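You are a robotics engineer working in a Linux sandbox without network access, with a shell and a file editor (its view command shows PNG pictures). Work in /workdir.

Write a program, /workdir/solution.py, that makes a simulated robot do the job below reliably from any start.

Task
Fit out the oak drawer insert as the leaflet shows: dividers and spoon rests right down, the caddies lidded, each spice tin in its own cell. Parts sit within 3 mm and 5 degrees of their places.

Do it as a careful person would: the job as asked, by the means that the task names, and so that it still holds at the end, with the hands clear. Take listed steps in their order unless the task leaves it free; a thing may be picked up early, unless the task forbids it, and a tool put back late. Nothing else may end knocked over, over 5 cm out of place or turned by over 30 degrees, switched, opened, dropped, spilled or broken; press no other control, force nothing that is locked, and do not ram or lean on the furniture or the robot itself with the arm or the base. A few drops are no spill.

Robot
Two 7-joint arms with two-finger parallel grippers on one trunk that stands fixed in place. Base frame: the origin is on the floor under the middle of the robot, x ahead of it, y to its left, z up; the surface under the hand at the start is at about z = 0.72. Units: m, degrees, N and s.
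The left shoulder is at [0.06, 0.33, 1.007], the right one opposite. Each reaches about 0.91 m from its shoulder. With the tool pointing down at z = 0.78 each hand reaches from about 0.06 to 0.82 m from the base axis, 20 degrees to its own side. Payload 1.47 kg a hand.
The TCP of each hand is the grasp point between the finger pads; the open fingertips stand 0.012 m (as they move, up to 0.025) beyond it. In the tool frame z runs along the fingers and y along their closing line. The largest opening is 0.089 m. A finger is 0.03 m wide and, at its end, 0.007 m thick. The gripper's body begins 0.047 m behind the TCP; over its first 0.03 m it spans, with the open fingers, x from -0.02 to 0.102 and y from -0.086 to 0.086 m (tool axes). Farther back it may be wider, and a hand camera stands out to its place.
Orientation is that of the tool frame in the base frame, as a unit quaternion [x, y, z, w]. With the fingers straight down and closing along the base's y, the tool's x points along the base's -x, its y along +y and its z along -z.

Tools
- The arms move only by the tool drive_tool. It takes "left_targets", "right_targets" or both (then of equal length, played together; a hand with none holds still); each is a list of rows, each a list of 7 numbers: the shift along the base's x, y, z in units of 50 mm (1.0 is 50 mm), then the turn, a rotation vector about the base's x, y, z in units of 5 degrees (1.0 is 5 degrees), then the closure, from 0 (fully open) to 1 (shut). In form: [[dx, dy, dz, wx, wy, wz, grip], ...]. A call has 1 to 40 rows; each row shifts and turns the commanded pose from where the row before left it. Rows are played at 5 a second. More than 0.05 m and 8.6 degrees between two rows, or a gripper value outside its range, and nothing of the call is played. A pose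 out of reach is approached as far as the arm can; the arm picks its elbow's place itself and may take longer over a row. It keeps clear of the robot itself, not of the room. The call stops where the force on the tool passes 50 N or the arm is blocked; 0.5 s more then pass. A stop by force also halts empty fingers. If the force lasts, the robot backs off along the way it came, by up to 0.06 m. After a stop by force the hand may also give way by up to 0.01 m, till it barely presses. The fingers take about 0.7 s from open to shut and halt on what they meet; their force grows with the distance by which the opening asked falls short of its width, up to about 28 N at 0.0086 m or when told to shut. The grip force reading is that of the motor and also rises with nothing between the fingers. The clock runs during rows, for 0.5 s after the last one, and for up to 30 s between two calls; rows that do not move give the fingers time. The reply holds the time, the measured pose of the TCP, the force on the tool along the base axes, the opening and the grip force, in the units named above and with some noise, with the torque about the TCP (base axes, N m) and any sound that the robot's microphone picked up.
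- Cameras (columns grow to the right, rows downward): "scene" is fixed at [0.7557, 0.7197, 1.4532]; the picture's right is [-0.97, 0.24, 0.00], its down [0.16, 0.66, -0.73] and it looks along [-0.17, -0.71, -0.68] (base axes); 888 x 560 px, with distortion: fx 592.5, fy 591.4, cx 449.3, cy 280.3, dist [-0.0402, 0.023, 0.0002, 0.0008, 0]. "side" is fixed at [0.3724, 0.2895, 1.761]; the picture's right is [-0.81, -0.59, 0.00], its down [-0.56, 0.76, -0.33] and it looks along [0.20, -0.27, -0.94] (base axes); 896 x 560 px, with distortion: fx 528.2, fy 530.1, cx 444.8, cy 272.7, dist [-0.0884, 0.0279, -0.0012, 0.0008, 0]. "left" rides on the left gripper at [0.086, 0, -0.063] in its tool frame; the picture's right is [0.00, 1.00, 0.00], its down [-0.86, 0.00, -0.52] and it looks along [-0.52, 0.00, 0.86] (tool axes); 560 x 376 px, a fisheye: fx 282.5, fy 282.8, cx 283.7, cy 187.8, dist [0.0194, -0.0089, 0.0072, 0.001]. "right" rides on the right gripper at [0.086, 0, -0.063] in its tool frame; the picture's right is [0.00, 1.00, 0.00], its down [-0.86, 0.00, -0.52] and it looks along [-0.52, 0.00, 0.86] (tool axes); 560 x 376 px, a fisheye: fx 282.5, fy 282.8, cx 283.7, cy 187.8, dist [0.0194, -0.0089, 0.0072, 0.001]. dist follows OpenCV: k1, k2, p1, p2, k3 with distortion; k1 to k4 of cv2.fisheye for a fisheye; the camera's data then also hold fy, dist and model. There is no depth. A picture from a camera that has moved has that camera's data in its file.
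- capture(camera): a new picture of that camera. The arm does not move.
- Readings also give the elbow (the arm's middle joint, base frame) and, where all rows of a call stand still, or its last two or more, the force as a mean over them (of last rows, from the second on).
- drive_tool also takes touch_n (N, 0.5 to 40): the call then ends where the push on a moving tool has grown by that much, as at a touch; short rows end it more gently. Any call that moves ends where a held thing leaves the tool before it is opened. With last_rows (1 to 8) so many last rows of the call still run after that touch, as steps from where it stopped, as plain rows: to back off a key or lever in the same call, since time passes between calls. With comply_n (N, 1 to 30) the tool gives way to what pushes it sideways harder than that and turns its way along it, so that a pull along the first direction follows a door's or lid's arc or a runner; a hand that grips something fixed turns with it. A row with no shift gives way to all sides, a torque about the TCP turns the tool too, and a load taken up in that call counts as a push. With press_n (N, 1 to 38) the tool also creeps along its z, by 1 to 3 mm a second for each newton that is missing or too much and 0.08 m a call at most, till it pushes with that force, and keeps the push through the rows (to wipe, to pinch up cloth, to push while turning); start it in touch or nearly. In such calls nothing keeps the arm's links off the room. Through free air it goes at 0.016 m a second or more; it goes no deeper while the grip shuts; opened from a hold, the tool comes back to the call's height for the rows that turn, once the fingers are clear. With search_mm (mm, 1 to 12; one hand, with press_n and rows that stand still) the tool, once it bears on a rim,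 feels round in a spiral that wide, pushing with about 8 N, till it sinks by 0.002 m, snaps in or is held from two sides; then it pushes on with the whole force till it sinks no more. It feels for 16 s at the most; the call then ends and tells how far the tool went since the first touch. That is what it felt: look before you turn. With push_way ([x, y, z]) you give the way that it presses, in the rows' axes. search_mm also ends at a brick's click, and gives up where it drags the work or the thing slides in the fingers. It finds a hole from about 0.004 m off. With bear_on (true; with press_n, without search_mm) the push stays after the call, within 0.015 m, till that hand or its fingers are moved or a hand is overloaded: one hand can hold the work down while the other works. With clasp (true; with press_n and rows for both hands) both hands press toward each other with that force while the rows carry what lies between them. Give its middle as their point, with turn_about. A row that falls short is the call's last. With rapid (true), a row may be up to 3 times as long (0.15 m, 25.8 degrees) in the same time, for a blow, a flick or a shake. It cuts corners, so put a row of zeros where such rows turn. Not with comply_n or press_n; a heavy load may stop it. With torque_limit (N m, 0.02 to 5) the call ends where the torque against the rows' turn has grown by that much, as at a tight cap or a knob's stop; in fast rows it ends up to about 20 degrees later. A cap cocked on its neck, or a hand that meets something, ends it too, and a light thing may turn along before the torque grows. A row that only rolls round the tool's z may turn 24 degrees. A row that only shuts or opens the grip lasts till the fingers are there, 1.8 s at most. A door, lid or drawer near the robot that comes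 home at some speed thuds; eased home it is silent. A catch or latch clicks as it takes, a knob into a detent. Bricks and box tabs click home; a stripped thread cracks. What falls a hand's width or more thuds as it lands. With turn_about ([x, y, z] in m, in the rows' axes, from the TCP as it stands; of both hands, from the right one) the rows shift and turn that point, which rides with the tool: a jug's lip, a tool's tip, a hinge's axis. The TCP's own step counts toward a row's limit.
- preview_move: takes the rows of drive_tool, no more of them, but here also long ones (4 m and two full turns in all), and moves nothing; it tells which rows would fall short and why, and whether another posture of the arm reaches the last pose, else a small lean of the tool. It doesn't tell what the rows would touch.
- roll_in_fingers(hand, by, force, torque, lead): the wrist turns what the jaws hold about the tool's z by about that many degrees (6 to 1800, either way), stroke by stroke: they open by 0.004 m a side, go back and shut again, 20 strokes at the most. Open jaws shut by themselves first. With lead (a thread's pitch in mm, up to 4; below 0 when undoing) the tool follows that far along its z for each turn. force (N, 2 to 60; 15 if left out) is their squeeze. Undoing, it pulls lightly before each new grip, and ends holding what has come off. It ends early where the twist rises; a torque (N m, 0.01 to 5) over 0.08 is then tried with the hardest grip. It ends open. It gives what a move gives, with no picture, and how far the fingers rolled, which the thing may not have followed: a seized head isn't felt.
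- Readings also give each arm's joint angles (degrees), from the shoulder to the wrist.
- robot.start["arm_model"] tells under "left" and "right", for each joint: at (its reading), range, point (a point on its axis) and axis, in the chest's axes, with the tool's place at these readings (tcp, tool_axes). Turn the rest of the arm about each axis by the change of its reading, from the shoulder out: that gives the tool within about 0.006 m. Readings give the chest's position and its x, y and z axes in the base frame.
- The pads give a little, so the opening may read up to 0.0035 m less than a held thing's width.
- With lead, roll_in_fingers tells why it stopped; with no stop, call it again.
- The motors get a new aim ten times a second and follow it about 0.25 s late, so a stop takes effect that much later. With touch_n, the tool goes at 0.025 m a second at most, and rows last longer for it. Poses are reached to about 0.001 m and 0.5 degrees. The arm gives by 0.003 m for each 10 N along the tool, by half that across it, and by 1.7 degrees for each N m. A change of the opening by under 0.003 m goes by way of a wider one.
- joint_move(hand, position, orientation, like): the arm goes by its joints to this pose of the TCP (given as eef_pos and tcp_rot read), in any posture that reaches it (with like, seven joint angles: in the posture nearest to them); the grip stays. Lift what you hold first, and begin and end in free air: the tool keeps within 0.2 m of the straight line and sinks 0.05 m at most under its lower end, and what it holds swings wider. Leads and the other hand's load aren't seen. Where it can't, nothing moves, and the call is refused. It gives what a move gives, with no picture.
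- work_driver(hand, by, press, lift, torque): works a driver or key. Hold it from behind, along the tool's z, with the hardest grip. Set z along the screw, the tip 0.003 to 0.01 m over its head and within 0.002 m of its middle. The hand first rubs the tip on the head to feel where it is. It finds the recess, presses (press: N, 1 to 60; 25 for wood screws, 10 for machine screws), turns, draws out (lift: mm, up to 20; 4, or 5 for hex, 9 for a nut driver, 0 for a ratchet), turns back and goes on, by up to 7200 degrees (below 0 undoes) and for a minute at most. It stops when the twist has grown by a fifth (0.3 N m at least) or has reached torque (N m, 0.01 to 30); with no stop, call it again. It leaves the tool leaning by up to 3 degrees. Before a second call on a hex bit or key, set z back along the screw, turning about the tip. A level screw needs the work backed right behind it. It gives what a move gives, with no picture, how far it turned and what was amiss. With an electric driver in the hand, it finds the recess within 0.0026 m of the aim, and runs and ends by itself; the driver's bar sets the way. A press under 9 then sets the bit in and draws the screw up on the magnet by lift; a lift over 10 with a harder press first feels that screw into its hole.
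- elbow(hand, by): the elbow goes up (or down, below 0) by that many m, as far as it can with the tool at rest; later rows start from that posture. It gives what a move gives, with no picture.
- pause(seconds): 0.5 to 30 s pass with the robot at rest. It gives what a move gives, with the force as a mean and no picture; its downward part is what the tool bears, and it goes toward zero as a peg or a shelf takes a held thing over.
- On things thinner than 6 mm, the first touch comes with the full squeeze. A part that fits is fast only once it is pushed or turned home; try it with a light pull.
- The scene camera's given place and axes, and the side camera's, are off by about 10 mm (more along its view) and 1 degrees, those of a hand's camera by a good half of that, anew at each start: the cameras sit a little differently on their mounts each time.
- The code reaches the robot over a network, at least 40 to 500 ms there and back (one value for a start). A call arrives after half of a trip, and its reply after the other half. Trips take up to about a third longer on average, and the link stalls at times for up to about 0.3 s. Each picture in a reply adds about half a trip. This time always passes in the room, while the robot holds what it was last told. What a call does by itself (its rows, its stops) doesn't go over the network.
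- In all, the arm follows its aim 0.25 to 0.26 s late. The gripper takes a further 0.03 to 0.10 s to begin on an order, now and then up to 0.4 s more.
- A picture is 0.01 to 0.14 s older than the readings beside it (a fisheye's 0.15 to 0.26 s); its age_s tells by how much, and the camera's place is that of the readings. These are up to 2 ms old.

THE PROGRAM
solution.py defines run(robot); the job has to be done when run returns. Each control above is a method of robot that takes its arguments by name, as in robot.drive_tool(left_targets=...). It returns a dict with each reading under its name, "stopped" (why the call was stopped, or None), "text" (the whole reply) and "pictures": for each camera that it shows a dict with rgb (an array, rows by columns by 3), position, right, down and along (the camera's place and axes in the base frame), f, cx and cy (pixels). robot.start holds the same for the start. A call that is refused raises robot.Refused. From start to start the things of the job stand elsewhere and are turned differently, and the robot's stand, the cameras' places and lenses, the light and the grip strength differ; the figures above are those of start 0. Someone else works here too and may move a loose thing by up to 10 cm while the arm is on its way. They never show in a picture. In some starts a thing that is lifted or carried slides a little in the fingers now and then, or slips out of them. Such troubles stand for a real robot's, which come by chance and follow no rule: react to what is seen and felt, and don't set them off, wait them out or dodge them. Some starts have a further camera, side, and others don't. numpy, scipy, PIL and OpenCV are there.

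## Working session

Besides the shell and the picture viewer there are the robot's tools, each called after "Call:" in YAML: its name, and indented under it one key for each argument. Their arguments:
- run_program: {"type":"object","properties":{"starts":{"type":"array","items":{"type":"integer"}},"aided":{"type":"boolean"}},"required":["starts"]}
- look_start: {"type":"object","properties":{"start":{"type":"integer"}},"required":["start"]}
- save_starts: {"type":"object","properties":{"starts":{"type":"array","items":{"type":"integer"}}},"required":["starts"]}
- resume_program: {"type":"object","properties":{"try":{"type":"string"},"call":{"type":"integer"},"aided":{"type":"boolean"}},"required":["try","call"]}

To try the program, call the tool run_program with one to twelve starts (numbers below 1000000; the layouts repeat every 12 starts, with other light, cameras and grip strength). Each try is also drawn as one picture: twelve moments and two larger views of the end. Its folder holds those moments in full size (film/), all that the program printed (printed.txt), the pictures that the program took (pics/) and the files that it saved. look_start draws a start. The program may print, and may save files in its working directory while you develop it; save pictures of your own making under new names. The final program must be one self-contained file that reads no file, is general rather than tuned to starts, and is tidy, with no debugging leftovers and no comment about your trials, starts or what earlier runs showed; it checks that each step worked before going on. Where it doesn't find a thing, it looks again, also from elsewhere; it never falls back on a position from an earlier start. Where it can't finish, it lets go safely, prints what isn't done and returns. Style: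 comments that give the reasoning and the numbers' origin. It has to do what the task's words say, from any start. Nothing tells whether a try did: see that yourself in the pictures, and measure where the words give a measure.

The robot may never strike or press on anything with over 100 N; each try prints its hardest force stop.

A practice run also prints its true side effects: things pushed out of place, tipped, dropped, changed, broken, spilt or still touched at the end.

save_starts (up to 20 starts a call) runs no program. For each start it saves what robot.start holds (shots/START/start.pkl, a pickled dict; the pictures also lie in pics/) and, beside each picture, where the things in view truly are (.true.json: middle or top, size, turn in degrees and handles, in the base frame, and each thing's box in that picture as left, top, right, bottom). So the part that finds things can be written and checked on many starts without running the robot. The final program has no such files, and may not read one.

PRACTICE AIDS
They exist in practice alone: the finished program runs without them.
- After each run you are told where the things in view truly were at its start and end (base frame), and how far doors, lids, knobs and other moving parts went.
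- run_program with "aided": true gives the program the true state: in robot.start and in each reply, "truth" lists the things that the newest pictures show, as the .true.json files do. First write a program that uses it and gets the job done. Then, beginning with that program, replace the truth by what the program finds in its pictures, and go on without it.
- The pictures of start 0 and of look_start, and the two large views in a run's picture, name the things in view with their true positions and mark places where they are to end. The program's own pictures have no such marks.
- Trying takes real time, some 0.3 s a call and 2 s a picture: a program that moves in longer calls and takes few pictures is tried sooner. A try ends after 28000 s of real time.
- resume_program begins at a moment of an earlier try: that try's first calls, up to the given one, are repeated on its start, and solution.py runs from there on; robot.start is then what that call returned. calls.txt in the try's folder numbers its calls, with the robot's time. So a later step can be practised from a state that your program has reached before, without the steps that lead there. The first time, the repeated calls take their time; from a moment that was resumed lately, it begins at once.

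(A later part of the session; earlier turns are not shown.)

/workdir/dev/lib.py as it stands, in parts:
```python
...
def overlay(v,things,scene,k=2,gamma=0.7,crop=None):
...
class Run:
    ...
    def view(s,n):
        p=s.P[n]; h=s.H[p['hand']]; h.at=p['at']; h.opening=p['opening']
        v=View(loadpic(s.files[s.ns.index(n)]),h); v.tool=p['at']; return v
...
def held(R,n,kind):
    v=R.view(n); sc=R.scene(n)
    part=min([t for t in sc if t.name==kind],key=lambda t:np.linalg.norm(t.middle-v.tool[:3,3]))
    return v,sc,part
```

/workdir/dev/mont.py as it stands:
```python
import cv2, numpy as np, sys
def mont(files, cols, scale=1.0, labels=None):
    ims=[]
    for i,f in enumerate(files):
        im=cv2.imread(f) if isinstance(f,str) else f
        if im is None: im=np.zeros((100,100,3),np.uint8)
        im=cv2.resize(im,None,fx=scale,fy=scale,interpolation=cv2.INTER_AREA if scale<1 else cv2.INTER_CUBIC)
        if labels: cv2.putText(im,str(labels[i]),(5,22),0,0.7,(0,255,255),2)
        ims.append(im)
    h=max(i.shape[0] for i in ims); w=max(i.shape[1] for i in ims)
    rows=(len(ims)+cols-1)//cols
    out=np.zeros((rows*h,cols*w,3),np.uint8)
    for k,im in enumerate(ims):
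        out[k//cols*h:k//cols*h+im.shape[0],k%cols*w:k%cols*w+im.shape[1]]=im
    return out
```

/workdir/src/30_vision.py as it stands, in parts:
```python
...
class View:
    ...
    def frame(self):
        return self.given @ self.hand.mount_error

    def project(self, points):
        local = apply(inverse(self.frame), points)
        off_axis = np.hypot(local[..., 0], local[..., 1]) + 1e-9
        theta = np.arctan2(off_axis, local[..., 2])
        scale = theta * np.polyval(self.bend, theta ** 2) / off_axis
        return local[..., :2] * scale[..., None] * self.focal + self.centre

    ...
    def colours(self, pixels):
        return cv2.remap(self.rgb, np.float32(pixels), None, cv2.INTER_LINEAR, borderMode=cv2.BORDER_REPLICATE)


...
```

```bash
cd /workdir; ./lg 010 8 'step 11' 150 | head -22 | grep -v 'plan\|insert'; ./raw 010 8 388 396 r | grep -v truth; ./lg 010 1 'step 9' 150 | head -22 | grep -v 'plan\|insert fit'; ./lg 010 1 | grep 'insert fit' | tail -12 | cut -c1-70
```

```text
 622.6 c373 ==== step 11 pepper tin
 633.2 c378 pick fit 0.86 [0.54, -0.25, 0.68, -0.0, 0.0, -6.0]
 648.8 c387 hand fit 0.5 [-2.87 -0.07 1.47 0. 0.89 0. ]
 658.0 c391 lowered None -1.99 [([-1.7, -0.3, 3.2], [1.03, 0.61, -1.99, -0.04, -0.33, 0.18]]
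 664.6 c396 seat fit 0.5 [0.93, 0.98, -3.16, 0.22, -0.36, 0.01]
 664.6 c396 ==== step 12 paprika tin
 673.1 c401 pick fit 0.74 [0.65, -0.27, 0.4, -0.0, 0.0, -6.0]
 687.0 c410 hand fit 0.52 [ 0.34 0.05 -0.04 0.02 -0.37 0. ]
 695.3 c413 lowered None -0.03 [([-2.6, -1. , 5.1], [1.28, 1.41, -0.03, -0.07, -0.1, -0.21]]
 702.4 c418 seat fit 0.45 [-0.48, 1.51, -1.7, -0.28, -0.83, -0.01]
 702.4 c418 ==== step 13 thyme tin
 711.1 c423 pick fit 0.73 [0.56, -0.42, 0.43, -0.0, 0.0, 5.18]
 727.1 c433 hand fit 0.63 [-1.34 0.05 -0.02 0.01 -2.35 -0. ]
 734.7 c436 lowered None 0.05 [([-1.1, -0.7, 3.4], [0.57, -0.19, 0.05, 0.18, -0.16, 0.3]]
 741.5 c441 seat fit 0.46 [1.51, -0.17, -0.15, -0.07, -0.1, 0.01]
 741.5 c441 ==== step 14 curry tin
 651.7 c388 > r [595.1, -96.1, 852.2] o55.5/18 F[0, 1, 0] j[5, 56, 1] 
 652.7 c389 > r [595.0, -96.5, 850.5] o55.5/18 F[0, 0, 0] j[6, 55, 1] 
 653.8 c390 > r [594.9, -97.5, 851.5] o55.5/18 F[1, -1, -1] j[5, 55, 1] 
 658.0 c391 > r [595.6, -96.5, 801.9] o55.5/18 F[-2, 0, 3] j[5, 49, 1] 
 658.0 c391 lowered None -1.99 [([-1.7, -0.3, 3.2]), [1.03, 0.61, -1.99, -0.04, -0.33, 0.18])]
 659.8 c392 > r [595.4, -97.8, 799.5] o60.7/0 F[0, 1, 0] j[5, 49, 1] 
 661.6 c393 > r [595.1, -97.6, 848.7] o60.7/0 F[0, -1, 0] j[6, 55, 1] 
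 663.6 c394 > r [595.2, -97.6, 848.6] o88.9/0 F[0, 0, 0] j[6, 55, 1] 
 664.6 c395 > r [595.2, -97.6, 848.6] o88.9/0 F[0, 0, 0] j[6, 55, 1] 
 664.6 c396 seat fit 0.5 [0.93, 0.98, -3.16, 0.22, -0.36, 0.01]
 664.6 c396 ==== step 12 paprika tin
 664.6 c396 plan paprika tin 10.8 {'right': ([-11., -2., -8.]), 515, [-2., 0., 74.]))}
 569.2 c443 ==== step 9 lid
 575.4 c448 pick fit 0.74 [0.17, -0.13, 0.17, -0.0, -0.0, -0.23]
 588.4 c456 hand fit 0.5 [ 2.89 -0.03 -5.88 -0.01 -3.42 -0.47]
 592.8 c460 lowered touch 6.39 [([1. , 0.3, 0.6], [0.93, 0.27, 6.39, 0.02, -0.3, 0.06]]
 594.3 c461 lowered touch 6.36 [([-1.4, 0. , 1.6], [0.99, 0.68, 6.36, 0.04, -0.07, 0.06]]
 596.1 c464 hand fit 0.49 [ 0.21 -0.08 -0.59 0. -1.87 -0.25]
 598.9 c466 lowered touch 7.12 [([0.9, 0. , 0.1], [1.42, 0.4, 7.12, 0.09, 0.04, 0.21]]
 600.5 c467 lowered touch 7.07 [([ 0.3, -1.2, 1.8], [1.13, 0.3, 7.07, 0.04, -0.31, -0.26]]
 602.3 c470 hand fit 0.53 [-2.64 0.02 3.03 -0.02 4.28 0.28]
 604.9 c472 lowered touch 3.3 [([0.4, 0.4, 1.2], [-0.04, 0.67, 3.3, -0.24, -0.37, -0.06]]
 606.1 c473 lowered None 3.08 [([-3.4, 0.1, 8.6], [1.04, 0.67, 3.08, 0.36, -0.18, -0.1]]
 608.0 c476 MISHAP the lid doesn't go down
 622.5 c490 ==== step 9 lid
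 628.1 c494 pick fit 0.66 [-0.21, 0.06, 0.1, 0.0, -0.0, -0.02]
 643.3 c504 MISHAP a move didn't arrive (out of reach)
 851.1 c718 ==== step 11 pepper tin
 288.0 c202 insert fit 0.76 [-0.16, 0.18, -0.0, 0.01, -0.0, -0.1]
 326.4 c231 insert fit 0.73 [-0.53, -0.2, -0.0, 0.0, -0.0, 0.05]
 361.5 c254 insert fit 0.68 [-0.08, -0.02, -0.0, 0.0, -0.0, 0.11]
 367.8 c260 insert fit 0.66 [-0.03, 0.22, 0.0, -0.0, 0.0, -0.05]
 524.5 c410 insert fit 0.83 [0.59, -0.23, -0.0, 0.0, -0.0, -0.05]
 556.3 c434 insert fit 0.89 [0.06, -0.5, 0.0, -0.0, 0.0, -0.07]
 588.4 c456 insert fit 0.77 [-0.26, 0.1, 0.0, 0.0, 0.0, 0.16]
 596.1 c464 insert fit 0.75 [0.18, 0.04, 0.0, 0.0, 0.0, -0.03]
 602.3 c470 insert fit 0.72 [-0.34, 0.02, 0.0, 0.0, 0.0, -0.03]
 872.7 c730 insert fit 0.11 [0.08, 0.05, 0.0, -0.0, 0.0, -0.12]
1129.0 c990 insert fit 0.13 [-0.49, 1.07, 0.0, -0.0, 0.0, -0.43]
1278.2 c1143 insert fit 0.1 [-0.86, 0.35, 0.0, 0.0, 0.0, 0.09]
```

```bash
cd /workdir; ./raw 010 1 449 456 r | cut -c1-120; ./raw 010 1 490 506 r | cut -c1-120; cd dev;  python3 - <<'E'
from lib import *
R=Run('010_start1'); ims=[]
for n in (448,456,470):
    v,sc,part=held(R,n,'lid'); part.held=n>450
    ims.append(overlay(v,[part],sc,k=2)[100:700,280:840])
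cv2.imwrite('/workdir/view/a.png',np.hstack(ims))
E
```

```text
 577.3 c449 > r [789.2, -286.9, 818.6] o26.0/0 F[1, -1, 0] j[-16, 45, 0] 
 579.7 c450 > r [789.4, -286.6, 775.0] o26.0/0 F[-1, 0, 0] j[-15, 40, 0] 
 581.1 c451 > r [789.6, -287.0, 762.8] o26.0/0 F[0, 0, 0] j[-15, 39, 1] 
 582.7 c452 > r [789.6, -287.0, 762.9] o15.8/23 F[1, 0, 1] j[-15, 39, 1] 
 584.7 c453 > r [789.9, -285.7, 842.9] o15.8/23 F[0, 0, 0] j[-18, 47, 1] 
 587.6 c454 > r [618.2, -83.8, 842.0] o15.8/23 F[1, 1, 0] j[-24, 34, 31] 
 588.4 c455 > r [618.6, -84.0, 842.0] o15.8/23 F[0, 0, 0] j[-24, 34, 31] 
 588.4 c456 truth caddy lid (0.623, -0.085, 0.812) -96.0 0
 588.4 c456 hand fit 0.5 [ 2.89 -0.03 -5.88 -0.01 -3.42 -0.47]
 588.4 c456 insert fit 0.77 [-0.26, 0.1, 0.0, 0.0, 0.0, 0.16]
 622.5 c490 ==== step 9 lid
 622.5 c490 plan lid 10.6 {'right': ([-11., -1., -8.]), 640, [ 0., 2., 43.]))}
 626.2 c491 > r [723.1, -438.9, 866.1] o55.6/0 F[1, 0, 0] j[-22, 54, -8] 
 627.3 c492 > r [724.4, -438.8, 817.9] o55.6/0 F[0, 0, 0] j[-21, 49, -9] 
 628.1 c493 > r [724.4, -438.7, 818.2] o55.6/0 F[-1, 1, -1] j[-21, 49, -9] 
 628.1 c494 pick fit 0.66 [-0.21, 0.06, 0.1, 0.0, -0.0, -0.02]
 630.1 c495 > r [724.4, -438.7, 818.2] o25.4/0 F[0, 0, 0] j[-21, 49, -9] 
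 632.6 c496 > r [727.7, -439.2, 771.9] o25.4/0 F[0, -1, 1] j[-19, 44, -9] 
 633.4 c497 > r [726.2, -439.3, 773.2] o25.4/0 F[0, 0, 0] j[-19, 44, -9] 
 634.6 c498 > r [725.1, -439.4, 763.3] o25.4/0 F[0, 0, 0] j[-18, 43, -10] 
 636.2 c499 > r [724.2, -440.0, 763.3] o16.2/24 F[0, -1, 0] j[-18, 43, -10] 
 638.1 c500 > r [723.3, -439.9, 842.3] o16.2/24 F[0, 0, -1] j[-20, 51, -9] 
 641.7 c501 > r [630.0, -95.3, 849.9] o16.2/25 F[4, -14, 8] j[-21, 45, 27] 
 642.5 c502 > r [626.2, -88.1, 848.7] o16.5/24 F[9, -21, 12] j[-20, 44, 27] 
 643.3 c503 > r [625.9, -88.2, 848.3] o16.5/24 F[8, -20, 11] j[-20, 44, 27] 
 643.3 c504 truth oak drawer insert (0.558, 0.03, 0.748) -95.0 0
 643.3 c504 truth long divider (0.524, 0.034, 0.754) -95.0 0
 643.3 c504 truth cross divider (0.553, -0.024, 0.754) -5.0 1
 643.3 c504 truth long divider (0.592, 0.027, 0.754) -95.0 0
 643.3 c504 truth cross divider (0.546, -0.094, 0.754) -5.0 0
 643.3 c504 truth spoon rest (0.568, 0.125, 0.751) -6.0 0
 643.3 c504 truth spoon rest (0.636, 0.118, 0.751) -5.0 0
 643.3 c504 truth spoon rest (0.502, 0.164, 0.742) -5.0 90
 643.3 c504 truth walnut caddy (0.617, -0.064, 0.764) -95.0 7
 643.3 c504 truth caddy lid (0.616, -0.058, 0.801) -95.0 10
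 643.3 c504 truth walnut caddy (0.612, -0.133, 0.761) -95.0 0
 643.3 c504 truth caddy lid (0.631, -0.09, 0.819) -81.0 9
 643.3 c504 MISHAP a move didn't arrive (out of reach)
 646.3 c505 > r [626.0, -89.7, 848.9] o88.7/0 F[0, 0, 0] j[-20, 44, 27] 
 647.2 c506 > r [613.8, -70.2, 855.0] o88.7/0 F[0, 0, 0] j[-18, 46, 26] 
```

View /workdir/view/a.png

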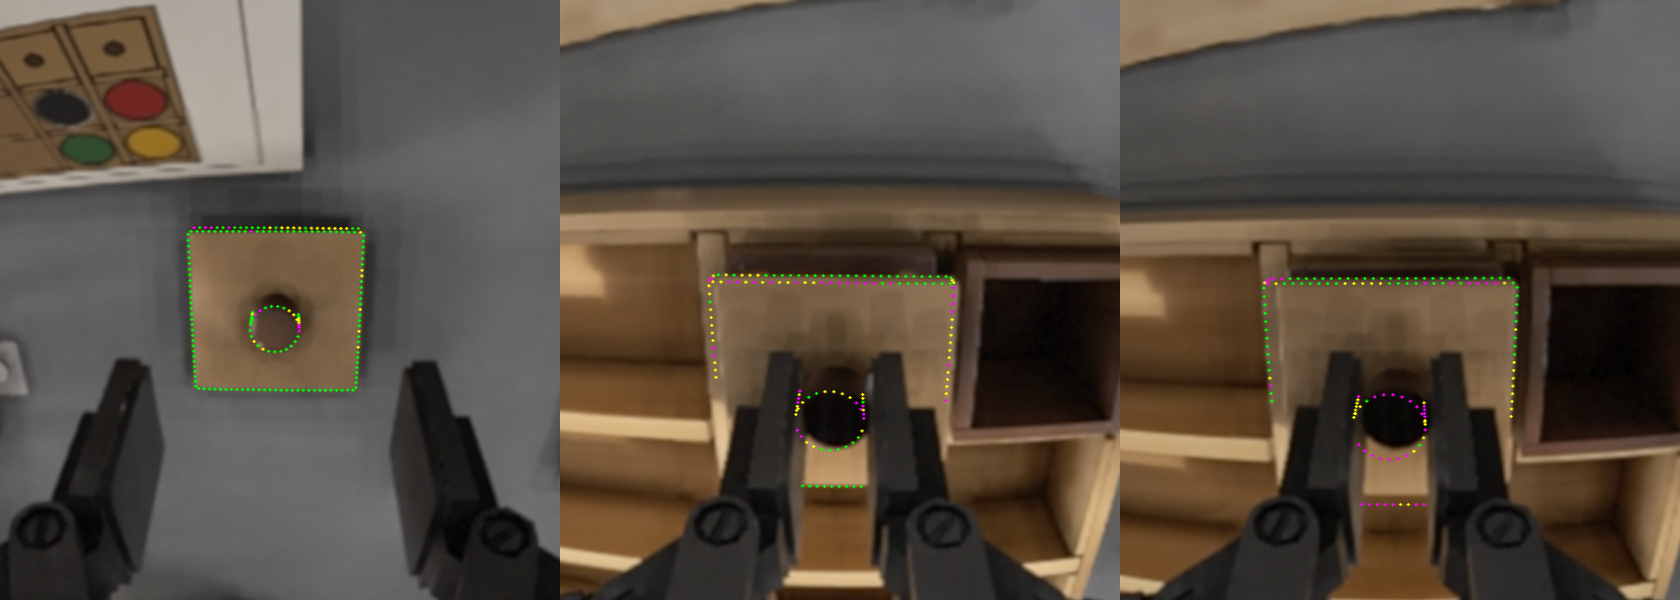

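```bash
cd /workdir/dev;  cat > t10.py <<'E'
from lib import *
R=Run('010_start0')
ns=[n for n in R.ns if 310<n<460][:16]
def rect(v,lo,hi,z,k):
    g=np.stack(np.meshgrid(np.arange(lo[0],hi[0],1/k),np.arange(hi[1],lo[1],-1/k)),-1)
    px=v.project(np.dstack([g,np.full(g.shape[:2],z)]))
    im=(np.clip(v.colours(px)/255,0,1)**0.6*255).astype(np.uint8)[:,:,::-1].copy()
    for x in range(int(lo[0])//20*20,int(hi[0]),20): cv2.line(im,(int((x-lo[0])*k),0),(int((x-lo[0])*k),8),(0,0,255)); cv2.putText(im,str(x),(int((x-lo[0])*k),20),0,0.35,(0,0,255))
    for y in range(int(lo[1])//20*20,int(hi[1]),20): cv2.line(im,(0,int((hi[1]-y)*k)),(8,int((hi[1]-y)*k)),(0,0,255)); cv2.putText(im,str(y),(9,int((hi[1]-y)*k)),0,0.35,(0,0,255))
    cv2.putText(im,str(v.frame[:3,3].round().astype(int).tolist()),(30,im.shape[0]-8),0,0.5,(255,255,255))
    return im
V=[R.view(n) for n in ns]
a=[rect(V[i],(510,215),(720,325),739,3) for i in (1,5,2)]
b=[rect(V[i],(720,-210),(830,120),739,3) for i in (3,4,12)]
cv2.imwrite('/workdir/view/a.png',np.hstack([np.vstack(a)]+b))
E
python3 t10.py
```

```text
(no output)
```

View /workdir/view/a.png

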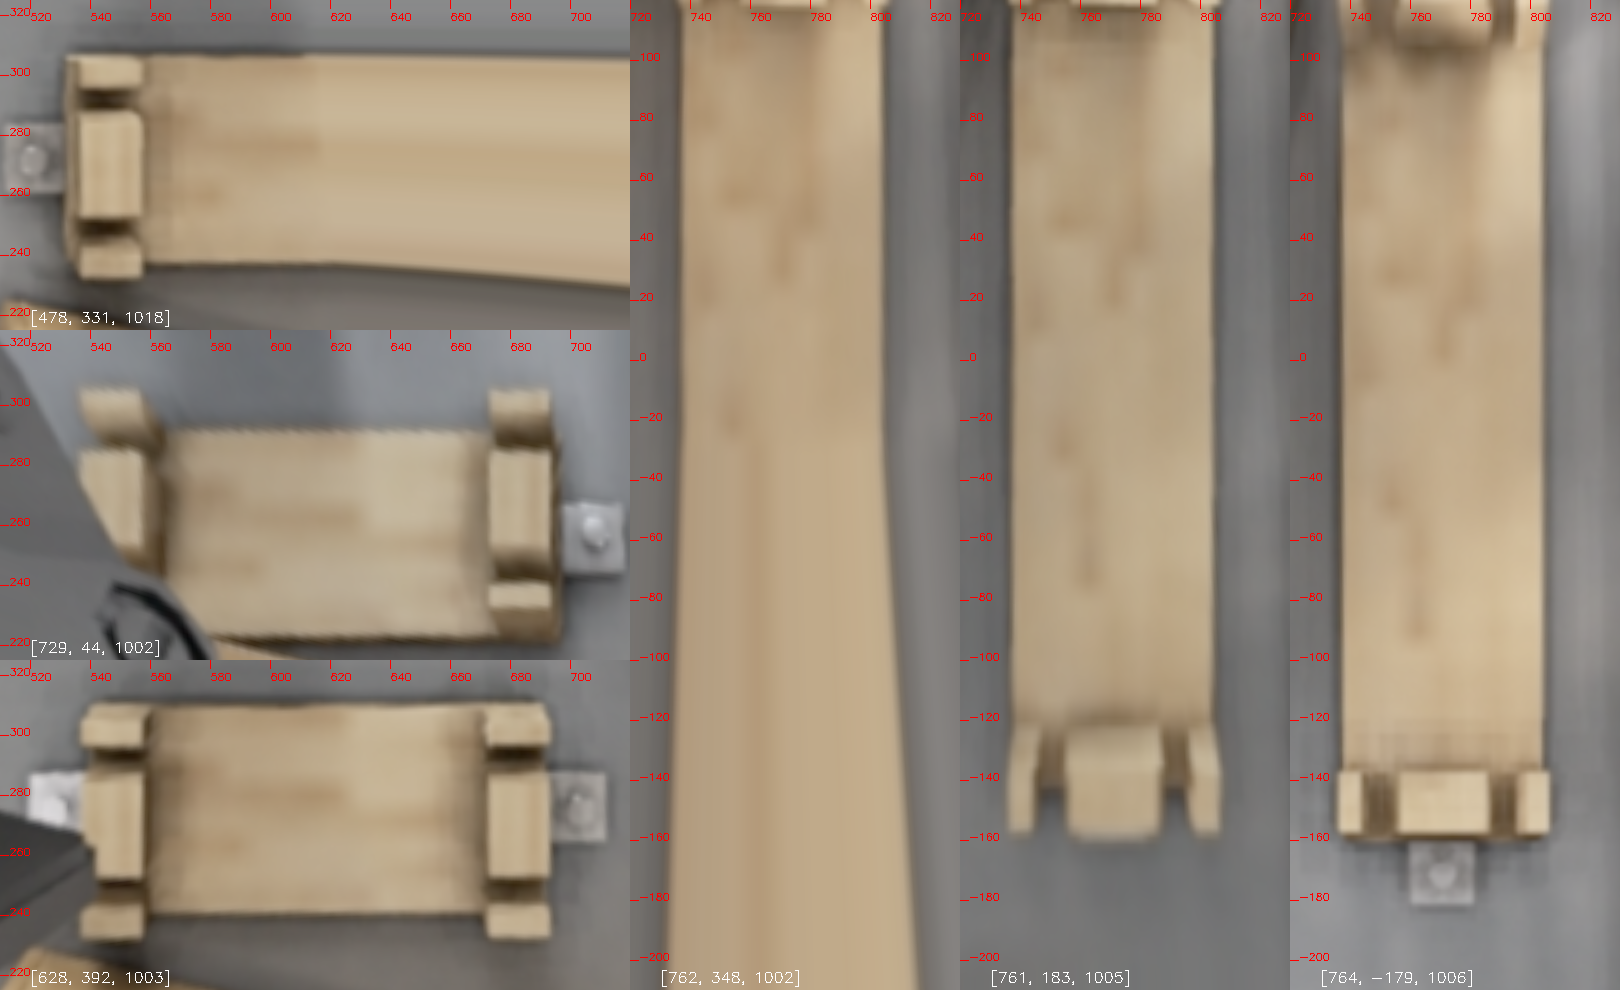

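```bash
cd /workdir && cat build.sh && wc -l src/*.py && cat src/00_head.py src/10_geometry.py src/20_kit.py
```

```text
#!/bin/bash
cd /workdir
if [ "$1" = final ]; then cat src/0*.py src/[1-8]*.py | grep -v '  #D$' > solution.py; else cat src/[0-9]*.py > solution.py; fi
python3 -c "import ast;ast.parse(open('solution.py').read())"
    1 src/00_head.py
  173 src/10_geometry.py
  129 src/20_kit.py
  291 src/30_vision.py
  134 src/40_arms.py
  422 src/50_job.py
   24 src/90_debug.py
 1174 total
"""Fit out the oak drawer insert as its leaflet shows."""
import collections
import functools
import itertools

import cv2
import numpy as np
from scipy import ndimage
from scipy.spatial.transform import Rotation

cv2.setNumThreads(1)


# ================================================================ poses

UP = np.array([0.0, 0.0, 1.0])


def turn(*vector):
    """Rotation matrix of a rotation vector in degrees."""
    return cv2.Rodrigues(np.radians(np.array(vector, float)))[0]


def turn_vector(rotation):
    return Rotation.from_matrix(rotation).as_rotvec(degrees=True)


def pose(place=(0, 0, 0), rotation=np.eye(3)):
    result = np.eye(4)
    result[:3, :3], result[:3, 3] = rotation, place
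    return result


def inverse(frame):
    return pose(-frame[:3, 3] @ frame[:3, :3], frame[:3, :3].T)


def apply(frame, points):
    return np.asarray(points) @ frame[:3, :3].T + frame[:3, 3]


def nudged(frame, step, pivot):
    """The frame shifted by step[:3] and turned by step[3:] about a pivot, in base axes."""
    rotation = turn(*step[3:])
    return pose(pivot + step[:3] - rotation @ pivot, rotation) @ frame


def raised(frame, height):
    return pose(height * UP) @ frame


def unit(vectors):
    return vectors / (np.linalg.norm(vectors, axis=-1, keepdims=True) + 1e-12)


def angle(a, b):
    return np.degrees(np.arccos(np.clip(unit(a) @ unit(b), -1, 1)))


def spread(low, high, pitch):
    """Midpoints of equal steps, about a pitch long, from low to high."""
    count = max(1, round((high - low) / pitch))
    return low + (np.arange(count) + 0.5) * (high - low) / count


# ================================================================ shapes

TOP, OAK, WALNUT, RED, GREEN, YELLOW, BLACK, STEEL, GRIPPER = range(9)


def box(stuff, x, y, z):
    """A solid from its extent along each axis: (from, to), or one number for a centred width."""
    extents = [(-e / 2, e / 2) if np.isscalar(e) else sorted(e) for e in (x, y, z)]
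    return stuff, False, extents


def disc(stuff, diameter, z):
    return stuff, True, box(stuff, diameter, diameter, z)[2]


def between(length, gaps, width):
    """The stretches of a centred length that are left between gaps of the given width."""
    ends = [-length / 2, *(g + s * width / 2 for g in gaps for s in (-1, 1)), length / 2]
    return list(zip(ends[::2], ends[1::2]))


class Shape:
    """A union of boxes and of cylinders along z, with sample points on its convex edges."""

    def __init__(self, solids, pitch=None):
        self.stuff, self.round, extents = map(np.array, zip(*solids))
        self.centres, self.halves = extents.mean(2), np.diff(extents)[..., 0] / 2
        self.low, self.high = extents[..., 0].min(0), extents[..., 1].max(0)
        self.middle, self.size = (self.low + self.high) / 2, self.high - self.low
        self.corners = self.middle + self.size / 2 * list(itertools.product((-1, 1), repeat=3))
        if pitch:
            self.sample_edges(pitch)

    def sample_edges(self, pitch):
        rows = []                       # point, tangent, the two faces' normals, stuff, smooth
        for centre, half, is_round, stuff in zip(self.centres, self.halves, self.round, self.stuff):
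            if is_round:
                for bearing, side in itertools.product(spread(0, 360, 57 * pitch / half[0]), (-1, 1)):
                    out, along, _ = turn(0, 0, bearing).T
                    rows.append((centre + out * half[0] + side * half[2] * UP, along, out, side * UP, stuff, False))
                # A cylinder's outline depends on the view: lines every 6 degrees stand for it.
                for bearing, z in itertools.product(spread(0, 360, 6), spread(-half[2], half[2], pitch)):
                    before, out, after = (turn(0, 0, bearing + d)[:, 0] for d in (-3, 0, 3))
                    rows.append((centre + out * half[0] + z * UP, UP, before, after, stuff, True))
                continue
            for axis, a, b in itertools.product(range(3), (-1, 1), (-1, 1)):
                along, first, second = np.roll(np.eye(3), -axis, 0) * [[1], [a], [b]]
                for s in spread(-half[axis], half[axis], pitch):
                    rows.append((centre + (first + second) * half + s * along, along, first, second, stuff, False))
        points, tangents, first, second, stuff, smooth = map(np.array, zip(*rows))
        # Where solids abut there is no edge: just outside either face must be air.
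        inside = np.where(smooth[:, None], 0.0, 0.05)
        keep = ((self.distance(points + 0.2 * first - inside * second) > 0)
                & (self.distance(points + 0.2 * second - inside * first) > 0))
        self.points, self.tangents, self.edge_stuff, self.smooth = (a[keep] for a in (points, tangents, stuff, smooth))
        self.normals = np.stack([first, second], 1)[keep]

    def distance(self, points):
        """Distance of points from the surface, below zero inside."""
        offset = np.abs(points[:, None] - self.centres)
        radial = np.hypot(offset[:, self.round, 0], offset[:, self.round, 1])
        offset[:, self.round, 0], offset[:, self.round, 1] = radial, 0
        offset -= self.halves
        return (np.linalg.norm(np.maximum(offset, 0), axis=2) + np.minimum(offset.max(2), 0)).min(1)

    def cast(self, origin, rays):
        """How far each ray goes before it enters the shape (inf for a miss), and what it meets."""
        start = origin - self.centres
        slope = 1 / (rays[:, None] + 1e-12)
        enter = -start * slope - self.halves * np.abs(slope)
        leave = -start * slope + self.halves * np.abs(slope)
        for k in np.flatnonzero(self.round):
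            flat = (rays[:, :2] ** 2).sum(1) + 1e-12
            closest = -(rays[:, :2] @ start[k, :2]) / flat
            chord = closest ** 2 - (start[k, :2] @ start[k, :2] - self.halves[k, 0] ** 2) / flat
            chord = np.where(chord > 0, np.sqrt(np.abs(chord)), -1)
            enter[:, k, 0], leave[:, k, 0] = closest - chord, closest + chord
        enter, leave = enter.max(2), leave.min(2)
        depth = np.where((enter < leave) & (enter > 0), enter, np.inf)
        return depth.min(1), self.stuff[depth.argmin(1)]


class Thing:
    """A shape at a pose; the pose is None while its whereabouts are unknown."""

    def __init__(self, shape, at=None, name=""):
        self.shape, self.at, self.name = shape, at, name
        self.held = False

    @property
    def middle(self):
        return apply(self.at, self.shape.middle)

    def distance(self, points):
        return self.shape.distance(apply(inverse(self.at), points))


def cast(things, origin, rays):
    """Depth and stuff of the nearest of several things along each ray; a miss is the table top."""
    depth, stuff = np.full(len(rays), np.inf), np.full(len(rays), TOP)
    for thing in things:
        start, local = apply(inverse(thing.at), origin), rays @ thing.at[:3, :3]
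        ends = (np.stack([thing.shape.low, thing.shape.high])[:, None] - start) / (local + 1e-12)
        near = np.flatnonzero(ends.min(0).max(1) < np.minimum(ends.max(0).min(1), depth))
        if len(near):
            found, met = thing.shape.cast(start, local[near])
            closer = found < depth[near]
            depth[near[closer]], stuff[near[closer]] = found[closer], met[closer]
    return depth, stuff


# ================================================================ the kit
# Sizes are measured on the parts. Each part's origin is the middle of its foot, with z up.
# In the insert, u runs along its length toward the cells and v across it.

FLOOR, RIM = 12, 56                     # heights of the insert's floor and of its walls
CHANNEL_U, CHANNEL_DEPTH = -94.3, 4     # the channel in the floor that takes the spoon rests
LONG_V, CROSS_U = (-34.5, 34.5), (55, 124)      # grooves for the dividers
ROWS_V, CELLS_U = (-69, 0, 69), (89.5, 158.5)   # middles of the 61 mm cells between them
SLOT = 9                                # grooves and notches, for dividers 8 mm thick
PLUG = 6                                # depth of a lid's plug


def comb(stuff, length, thickness, z, slots, width):
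    """The boxes of a board along x that are left between slots."""
    return [box(stuff, x, thickness, z) for x in between(length, slots, width)]


def notched(stuff, length, thickness, back, root, tip, slots, width):
    """A board that is solid from height back to root and notched from there to tip. The notches'
    mouths are chamfered, which a step of 1.1 mm stands for."""
    mouth = tip - 1.1 * np.sign(tip - root)
    return ([box(stuff, length, thickness, (back, root))]
            + comb(stuff, length, thickness, (root, mouth), slots, width)
            + comb(stuff, length, thickness, (mouth, tip), slots, width + 2.2))


def insert_solids():
    """Floor, 6 mm walls, and a 4 mm lining whose gaps are the grooves."""
    solids = [box(OAK, 398, 219, (0, FLOOR - CHANNEL_DEPTH))]
    solids += comb(OAK, 398, 219, (FLOOR - CHANNEL_DEPTH, FLOOR), [CHANNEL_U], 22)
    for side in (-1, 1):
        solids += [box(OAK, 398, (103.5 * side, 109.5 * side), (0, RIM)),
                   box(OAK, (193 * side, 199 * side), 207, (0, RIM))]
        solids += comb(OAK, 386, (99.5 * side, 103.5 * side), (0, RIM), CROSS_U, SLOT)
        solids += [box(OAK, (189 * side, 193 * side), v, (0, RIM)) for v in between(199, LONG_V, SLOT)]
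    return solids


def fingertip(opening):
    """How far the tips stand beyond the TCP: the fingers ride on 55 mm cranks, so the
    12 mm given for the open hand grow to 25 mm as it shuts."""
    return np.sqrt(55 ** 2 - (opening / 2 - 9) ** 2) - 30


def finger_solids(opening, margin=0.0):
    """Both fingers in the tool frame: 30 mm wide, 7 mm thick at the end, thicker farther up."""
    tip, pad = fingertip(opening), opening / 2
    steps = ((7, -margin, 10), (13, 10 - margin, 40), (30, 40 - margin, 75))
    return [box(GRIPPER, 30 + 2 * margin, (side * pad, side * (pad + thick + margin)), (tip - a, tip - b))
            for side in (-1, 1) for thick, a, b in steps]


def skin(solid, pitch):
    """Points all over the faces of a box."""
    axes = [np.linspace(a, b, int(np.ceil((b - a) / pitch)) + 1) for a, b in solid[2]]
    points = np.array(list(itertools.product(*axes)))
    return points[((points == points.min(0)) | (points == points.max(0))).any(1)]


@functools.lru_cache(None)
def hand_points(opening):
    """The hand's surface in the tool frame: fingers, knuckles, body, its side box, the camera."""
    bulk = [box(GRIPPER, 40, 104 + 0.76 * opening, (fingertip(opening) - 55, -70)),
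            box(GRIPPER, 76, 100, (-47, -140)), box(GRIPPER, (-55, -30), 36, (-78, -118)),
            box(GRIPPER, (70, 105), 32, (-63, -97))]
    return np.vstack([skin(s, 4 if s[2][2][1] > -5 else 8) for s in finger_solids(opening)] + [skin(s, 14) for s in bulk])


Grip = collections.namedtuple("Grip", "tool width contact")


class Kind:
    """A kind of part. period: the turn about z after which it is the same again. lies: the ways
    it may lie, upright first, each with its period. pinches: where the pads may go, as
    (turn of the part's y onto the closing line, width, heights of the pads' middle)."""

    def __init__(self, name, shape, stuff, period, lies=(), pinches=()):
        self.name, self.shape, self.stuff, self.period, self.pinches = name, shape, stuff, period, pinches
        self.lies = [(np.eye(3), period)] + [(turn(*lie), repeat) for lie, repeat in lies]
        self.symmetries = [pose(rotation=turn(0, 0, yaw)) for yaw in range(0, 360, period)]

    def grip(self, closing, width, middle, swing):
        """Pads about a point of the part, the tool swung from upright about the closing line."""
        rotation = turn(*closing) @ turn(0, 180 + swing, 0)
        tool = pose(middle + rotation[:, 2] * (8 - fingertip(width)), rotation)     # tips 8 mm past the point
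        pad = apply(tool, skin(box(GRIPPER, 30, (width / 2 - 0.8,) * 2, (-10, fingertip(width))), 1.5))
        touching = pad[self.shape.distance(pad) < 0.5]
        return Grip(tool, width, np.ptp(touching, axis=0)[[0, 2]].min() if len(touching) else 0)

    def grips(self):
        """All grips with 6 mm of contact or more in which only the pads touch the part."""
        swings = (0, 8, 15, 22, 30, 45, 60, 90, 120, 135, 150, 180)
        grips = [self.grip(closing, width, z * UP, swing)
                 for closing, width, heights in self.pinches for z in heights
                 for swing in {s * sign for s in swings for sign in (-1, 1)} - {-180}]
        return [g for g in grips if g.contact >= 6
                and self.shape.distance(apply(g.tool, hand_points(g.width + 5))).min() > 1.2]


INSERT = Kind("insert", Shape(insert_solids(), 4), OAK, 360)
LONG = Kind("long divider", Shape(notched(OAK, 384, 8, 0, 22, 44, CROSS_U, SLOT), 3), OAK, 360)
CROSS = Kind("cross divider", Shape(notched(OAK, 205, 8, 44, 22, 0, LONG_V, SLOT), 2), OAK, 180,
             pinches=[((0, 0, 0), 8, [30])])
REST = Kind("spoon rest", Shape(notched(WALNUT, 58.8, 19.5, 0, 35, 50, (-18, 0, 18), 7.2), 2), WALNUT, 180,
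            pinches=[((0, 0, 0), 19.5, [28, 34])])
CADDY = Kind("caddy", Shape([box(WALNUT, 58, 58, (0, 5))]
                            + [box(WALNUT, 58, (24 * s, 29 * s), (5, 58)) for s in (-1, 1)]
                            + [box(WALNUT, (24 * s, 29 * s), 48, (5, 58)) for s in (-1, 1)], 2), WALNUT, 90,
             pinches=[((0, 0, 0), 58, [30, 42, 54, 56, 58])])
LID = Kind("lid", Shape([box(OAK, 47, 47, (0, PLUG)), box(OAK, 58, 58, (PLUG, 12)),
                         disc(WALNUT, 15.7, (12, 25.6))], 2), OAK, 90,
           pinches=[((0, 0, yaw), 16, [22, 24, 26, 27.5]) for yaw in (0, 45)])
TINS = {name: Kind(name + " tin", Shape([disc(colour, 55.7, (49, 62)), disc(STEEL, 55, (0, 49))], 2), colour, 15,
                   pinches=[((0, 0, 0), 56, [31, 44, 54, 57, 60.5])])
        for name, colour in (("pepper", BLACK), ("paprika", RED), ("thyme", GREEN), ("curry", YELLOW))}

# The leaflet, step by step: each part's place in the insert. Seen with the cells to the right,
# the caddies fill the far row, pepper and paprika the middle one, thyme and curry the near one.
ACROSS = turn(0, 0, 90)
LEAFLET = ([(LONG, pose((0, v, FLOOR))) for v in LONG_V]
           + [(CROSS, pose((u, 0, FLOOR), ACROSS)) for u in CROSS_U[::-1]]
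           + [(REST, pose((CHANNEL_U, v, FLOOR - CHANNEL_DEPTH), ACROSS)) for v in ROWS_V[::-1]]
           + [(CADDY, pose((u, ROWS_V[2], FLOOR))) for u in CELLS_U]
           + [(LID, pose((u, ROWS_V[2], FLOOR + 58 - PLUG))) for u in CELLS_U]
           + [(TINS[name], pose((CELLS_U[column], ROWS_V[row], FLOOR))) for name, column, row
              in (("pepper", 0, 1), ("paprika", 1, 1), ("thyme", 0, 0), ("curry", 1, 0))])
```

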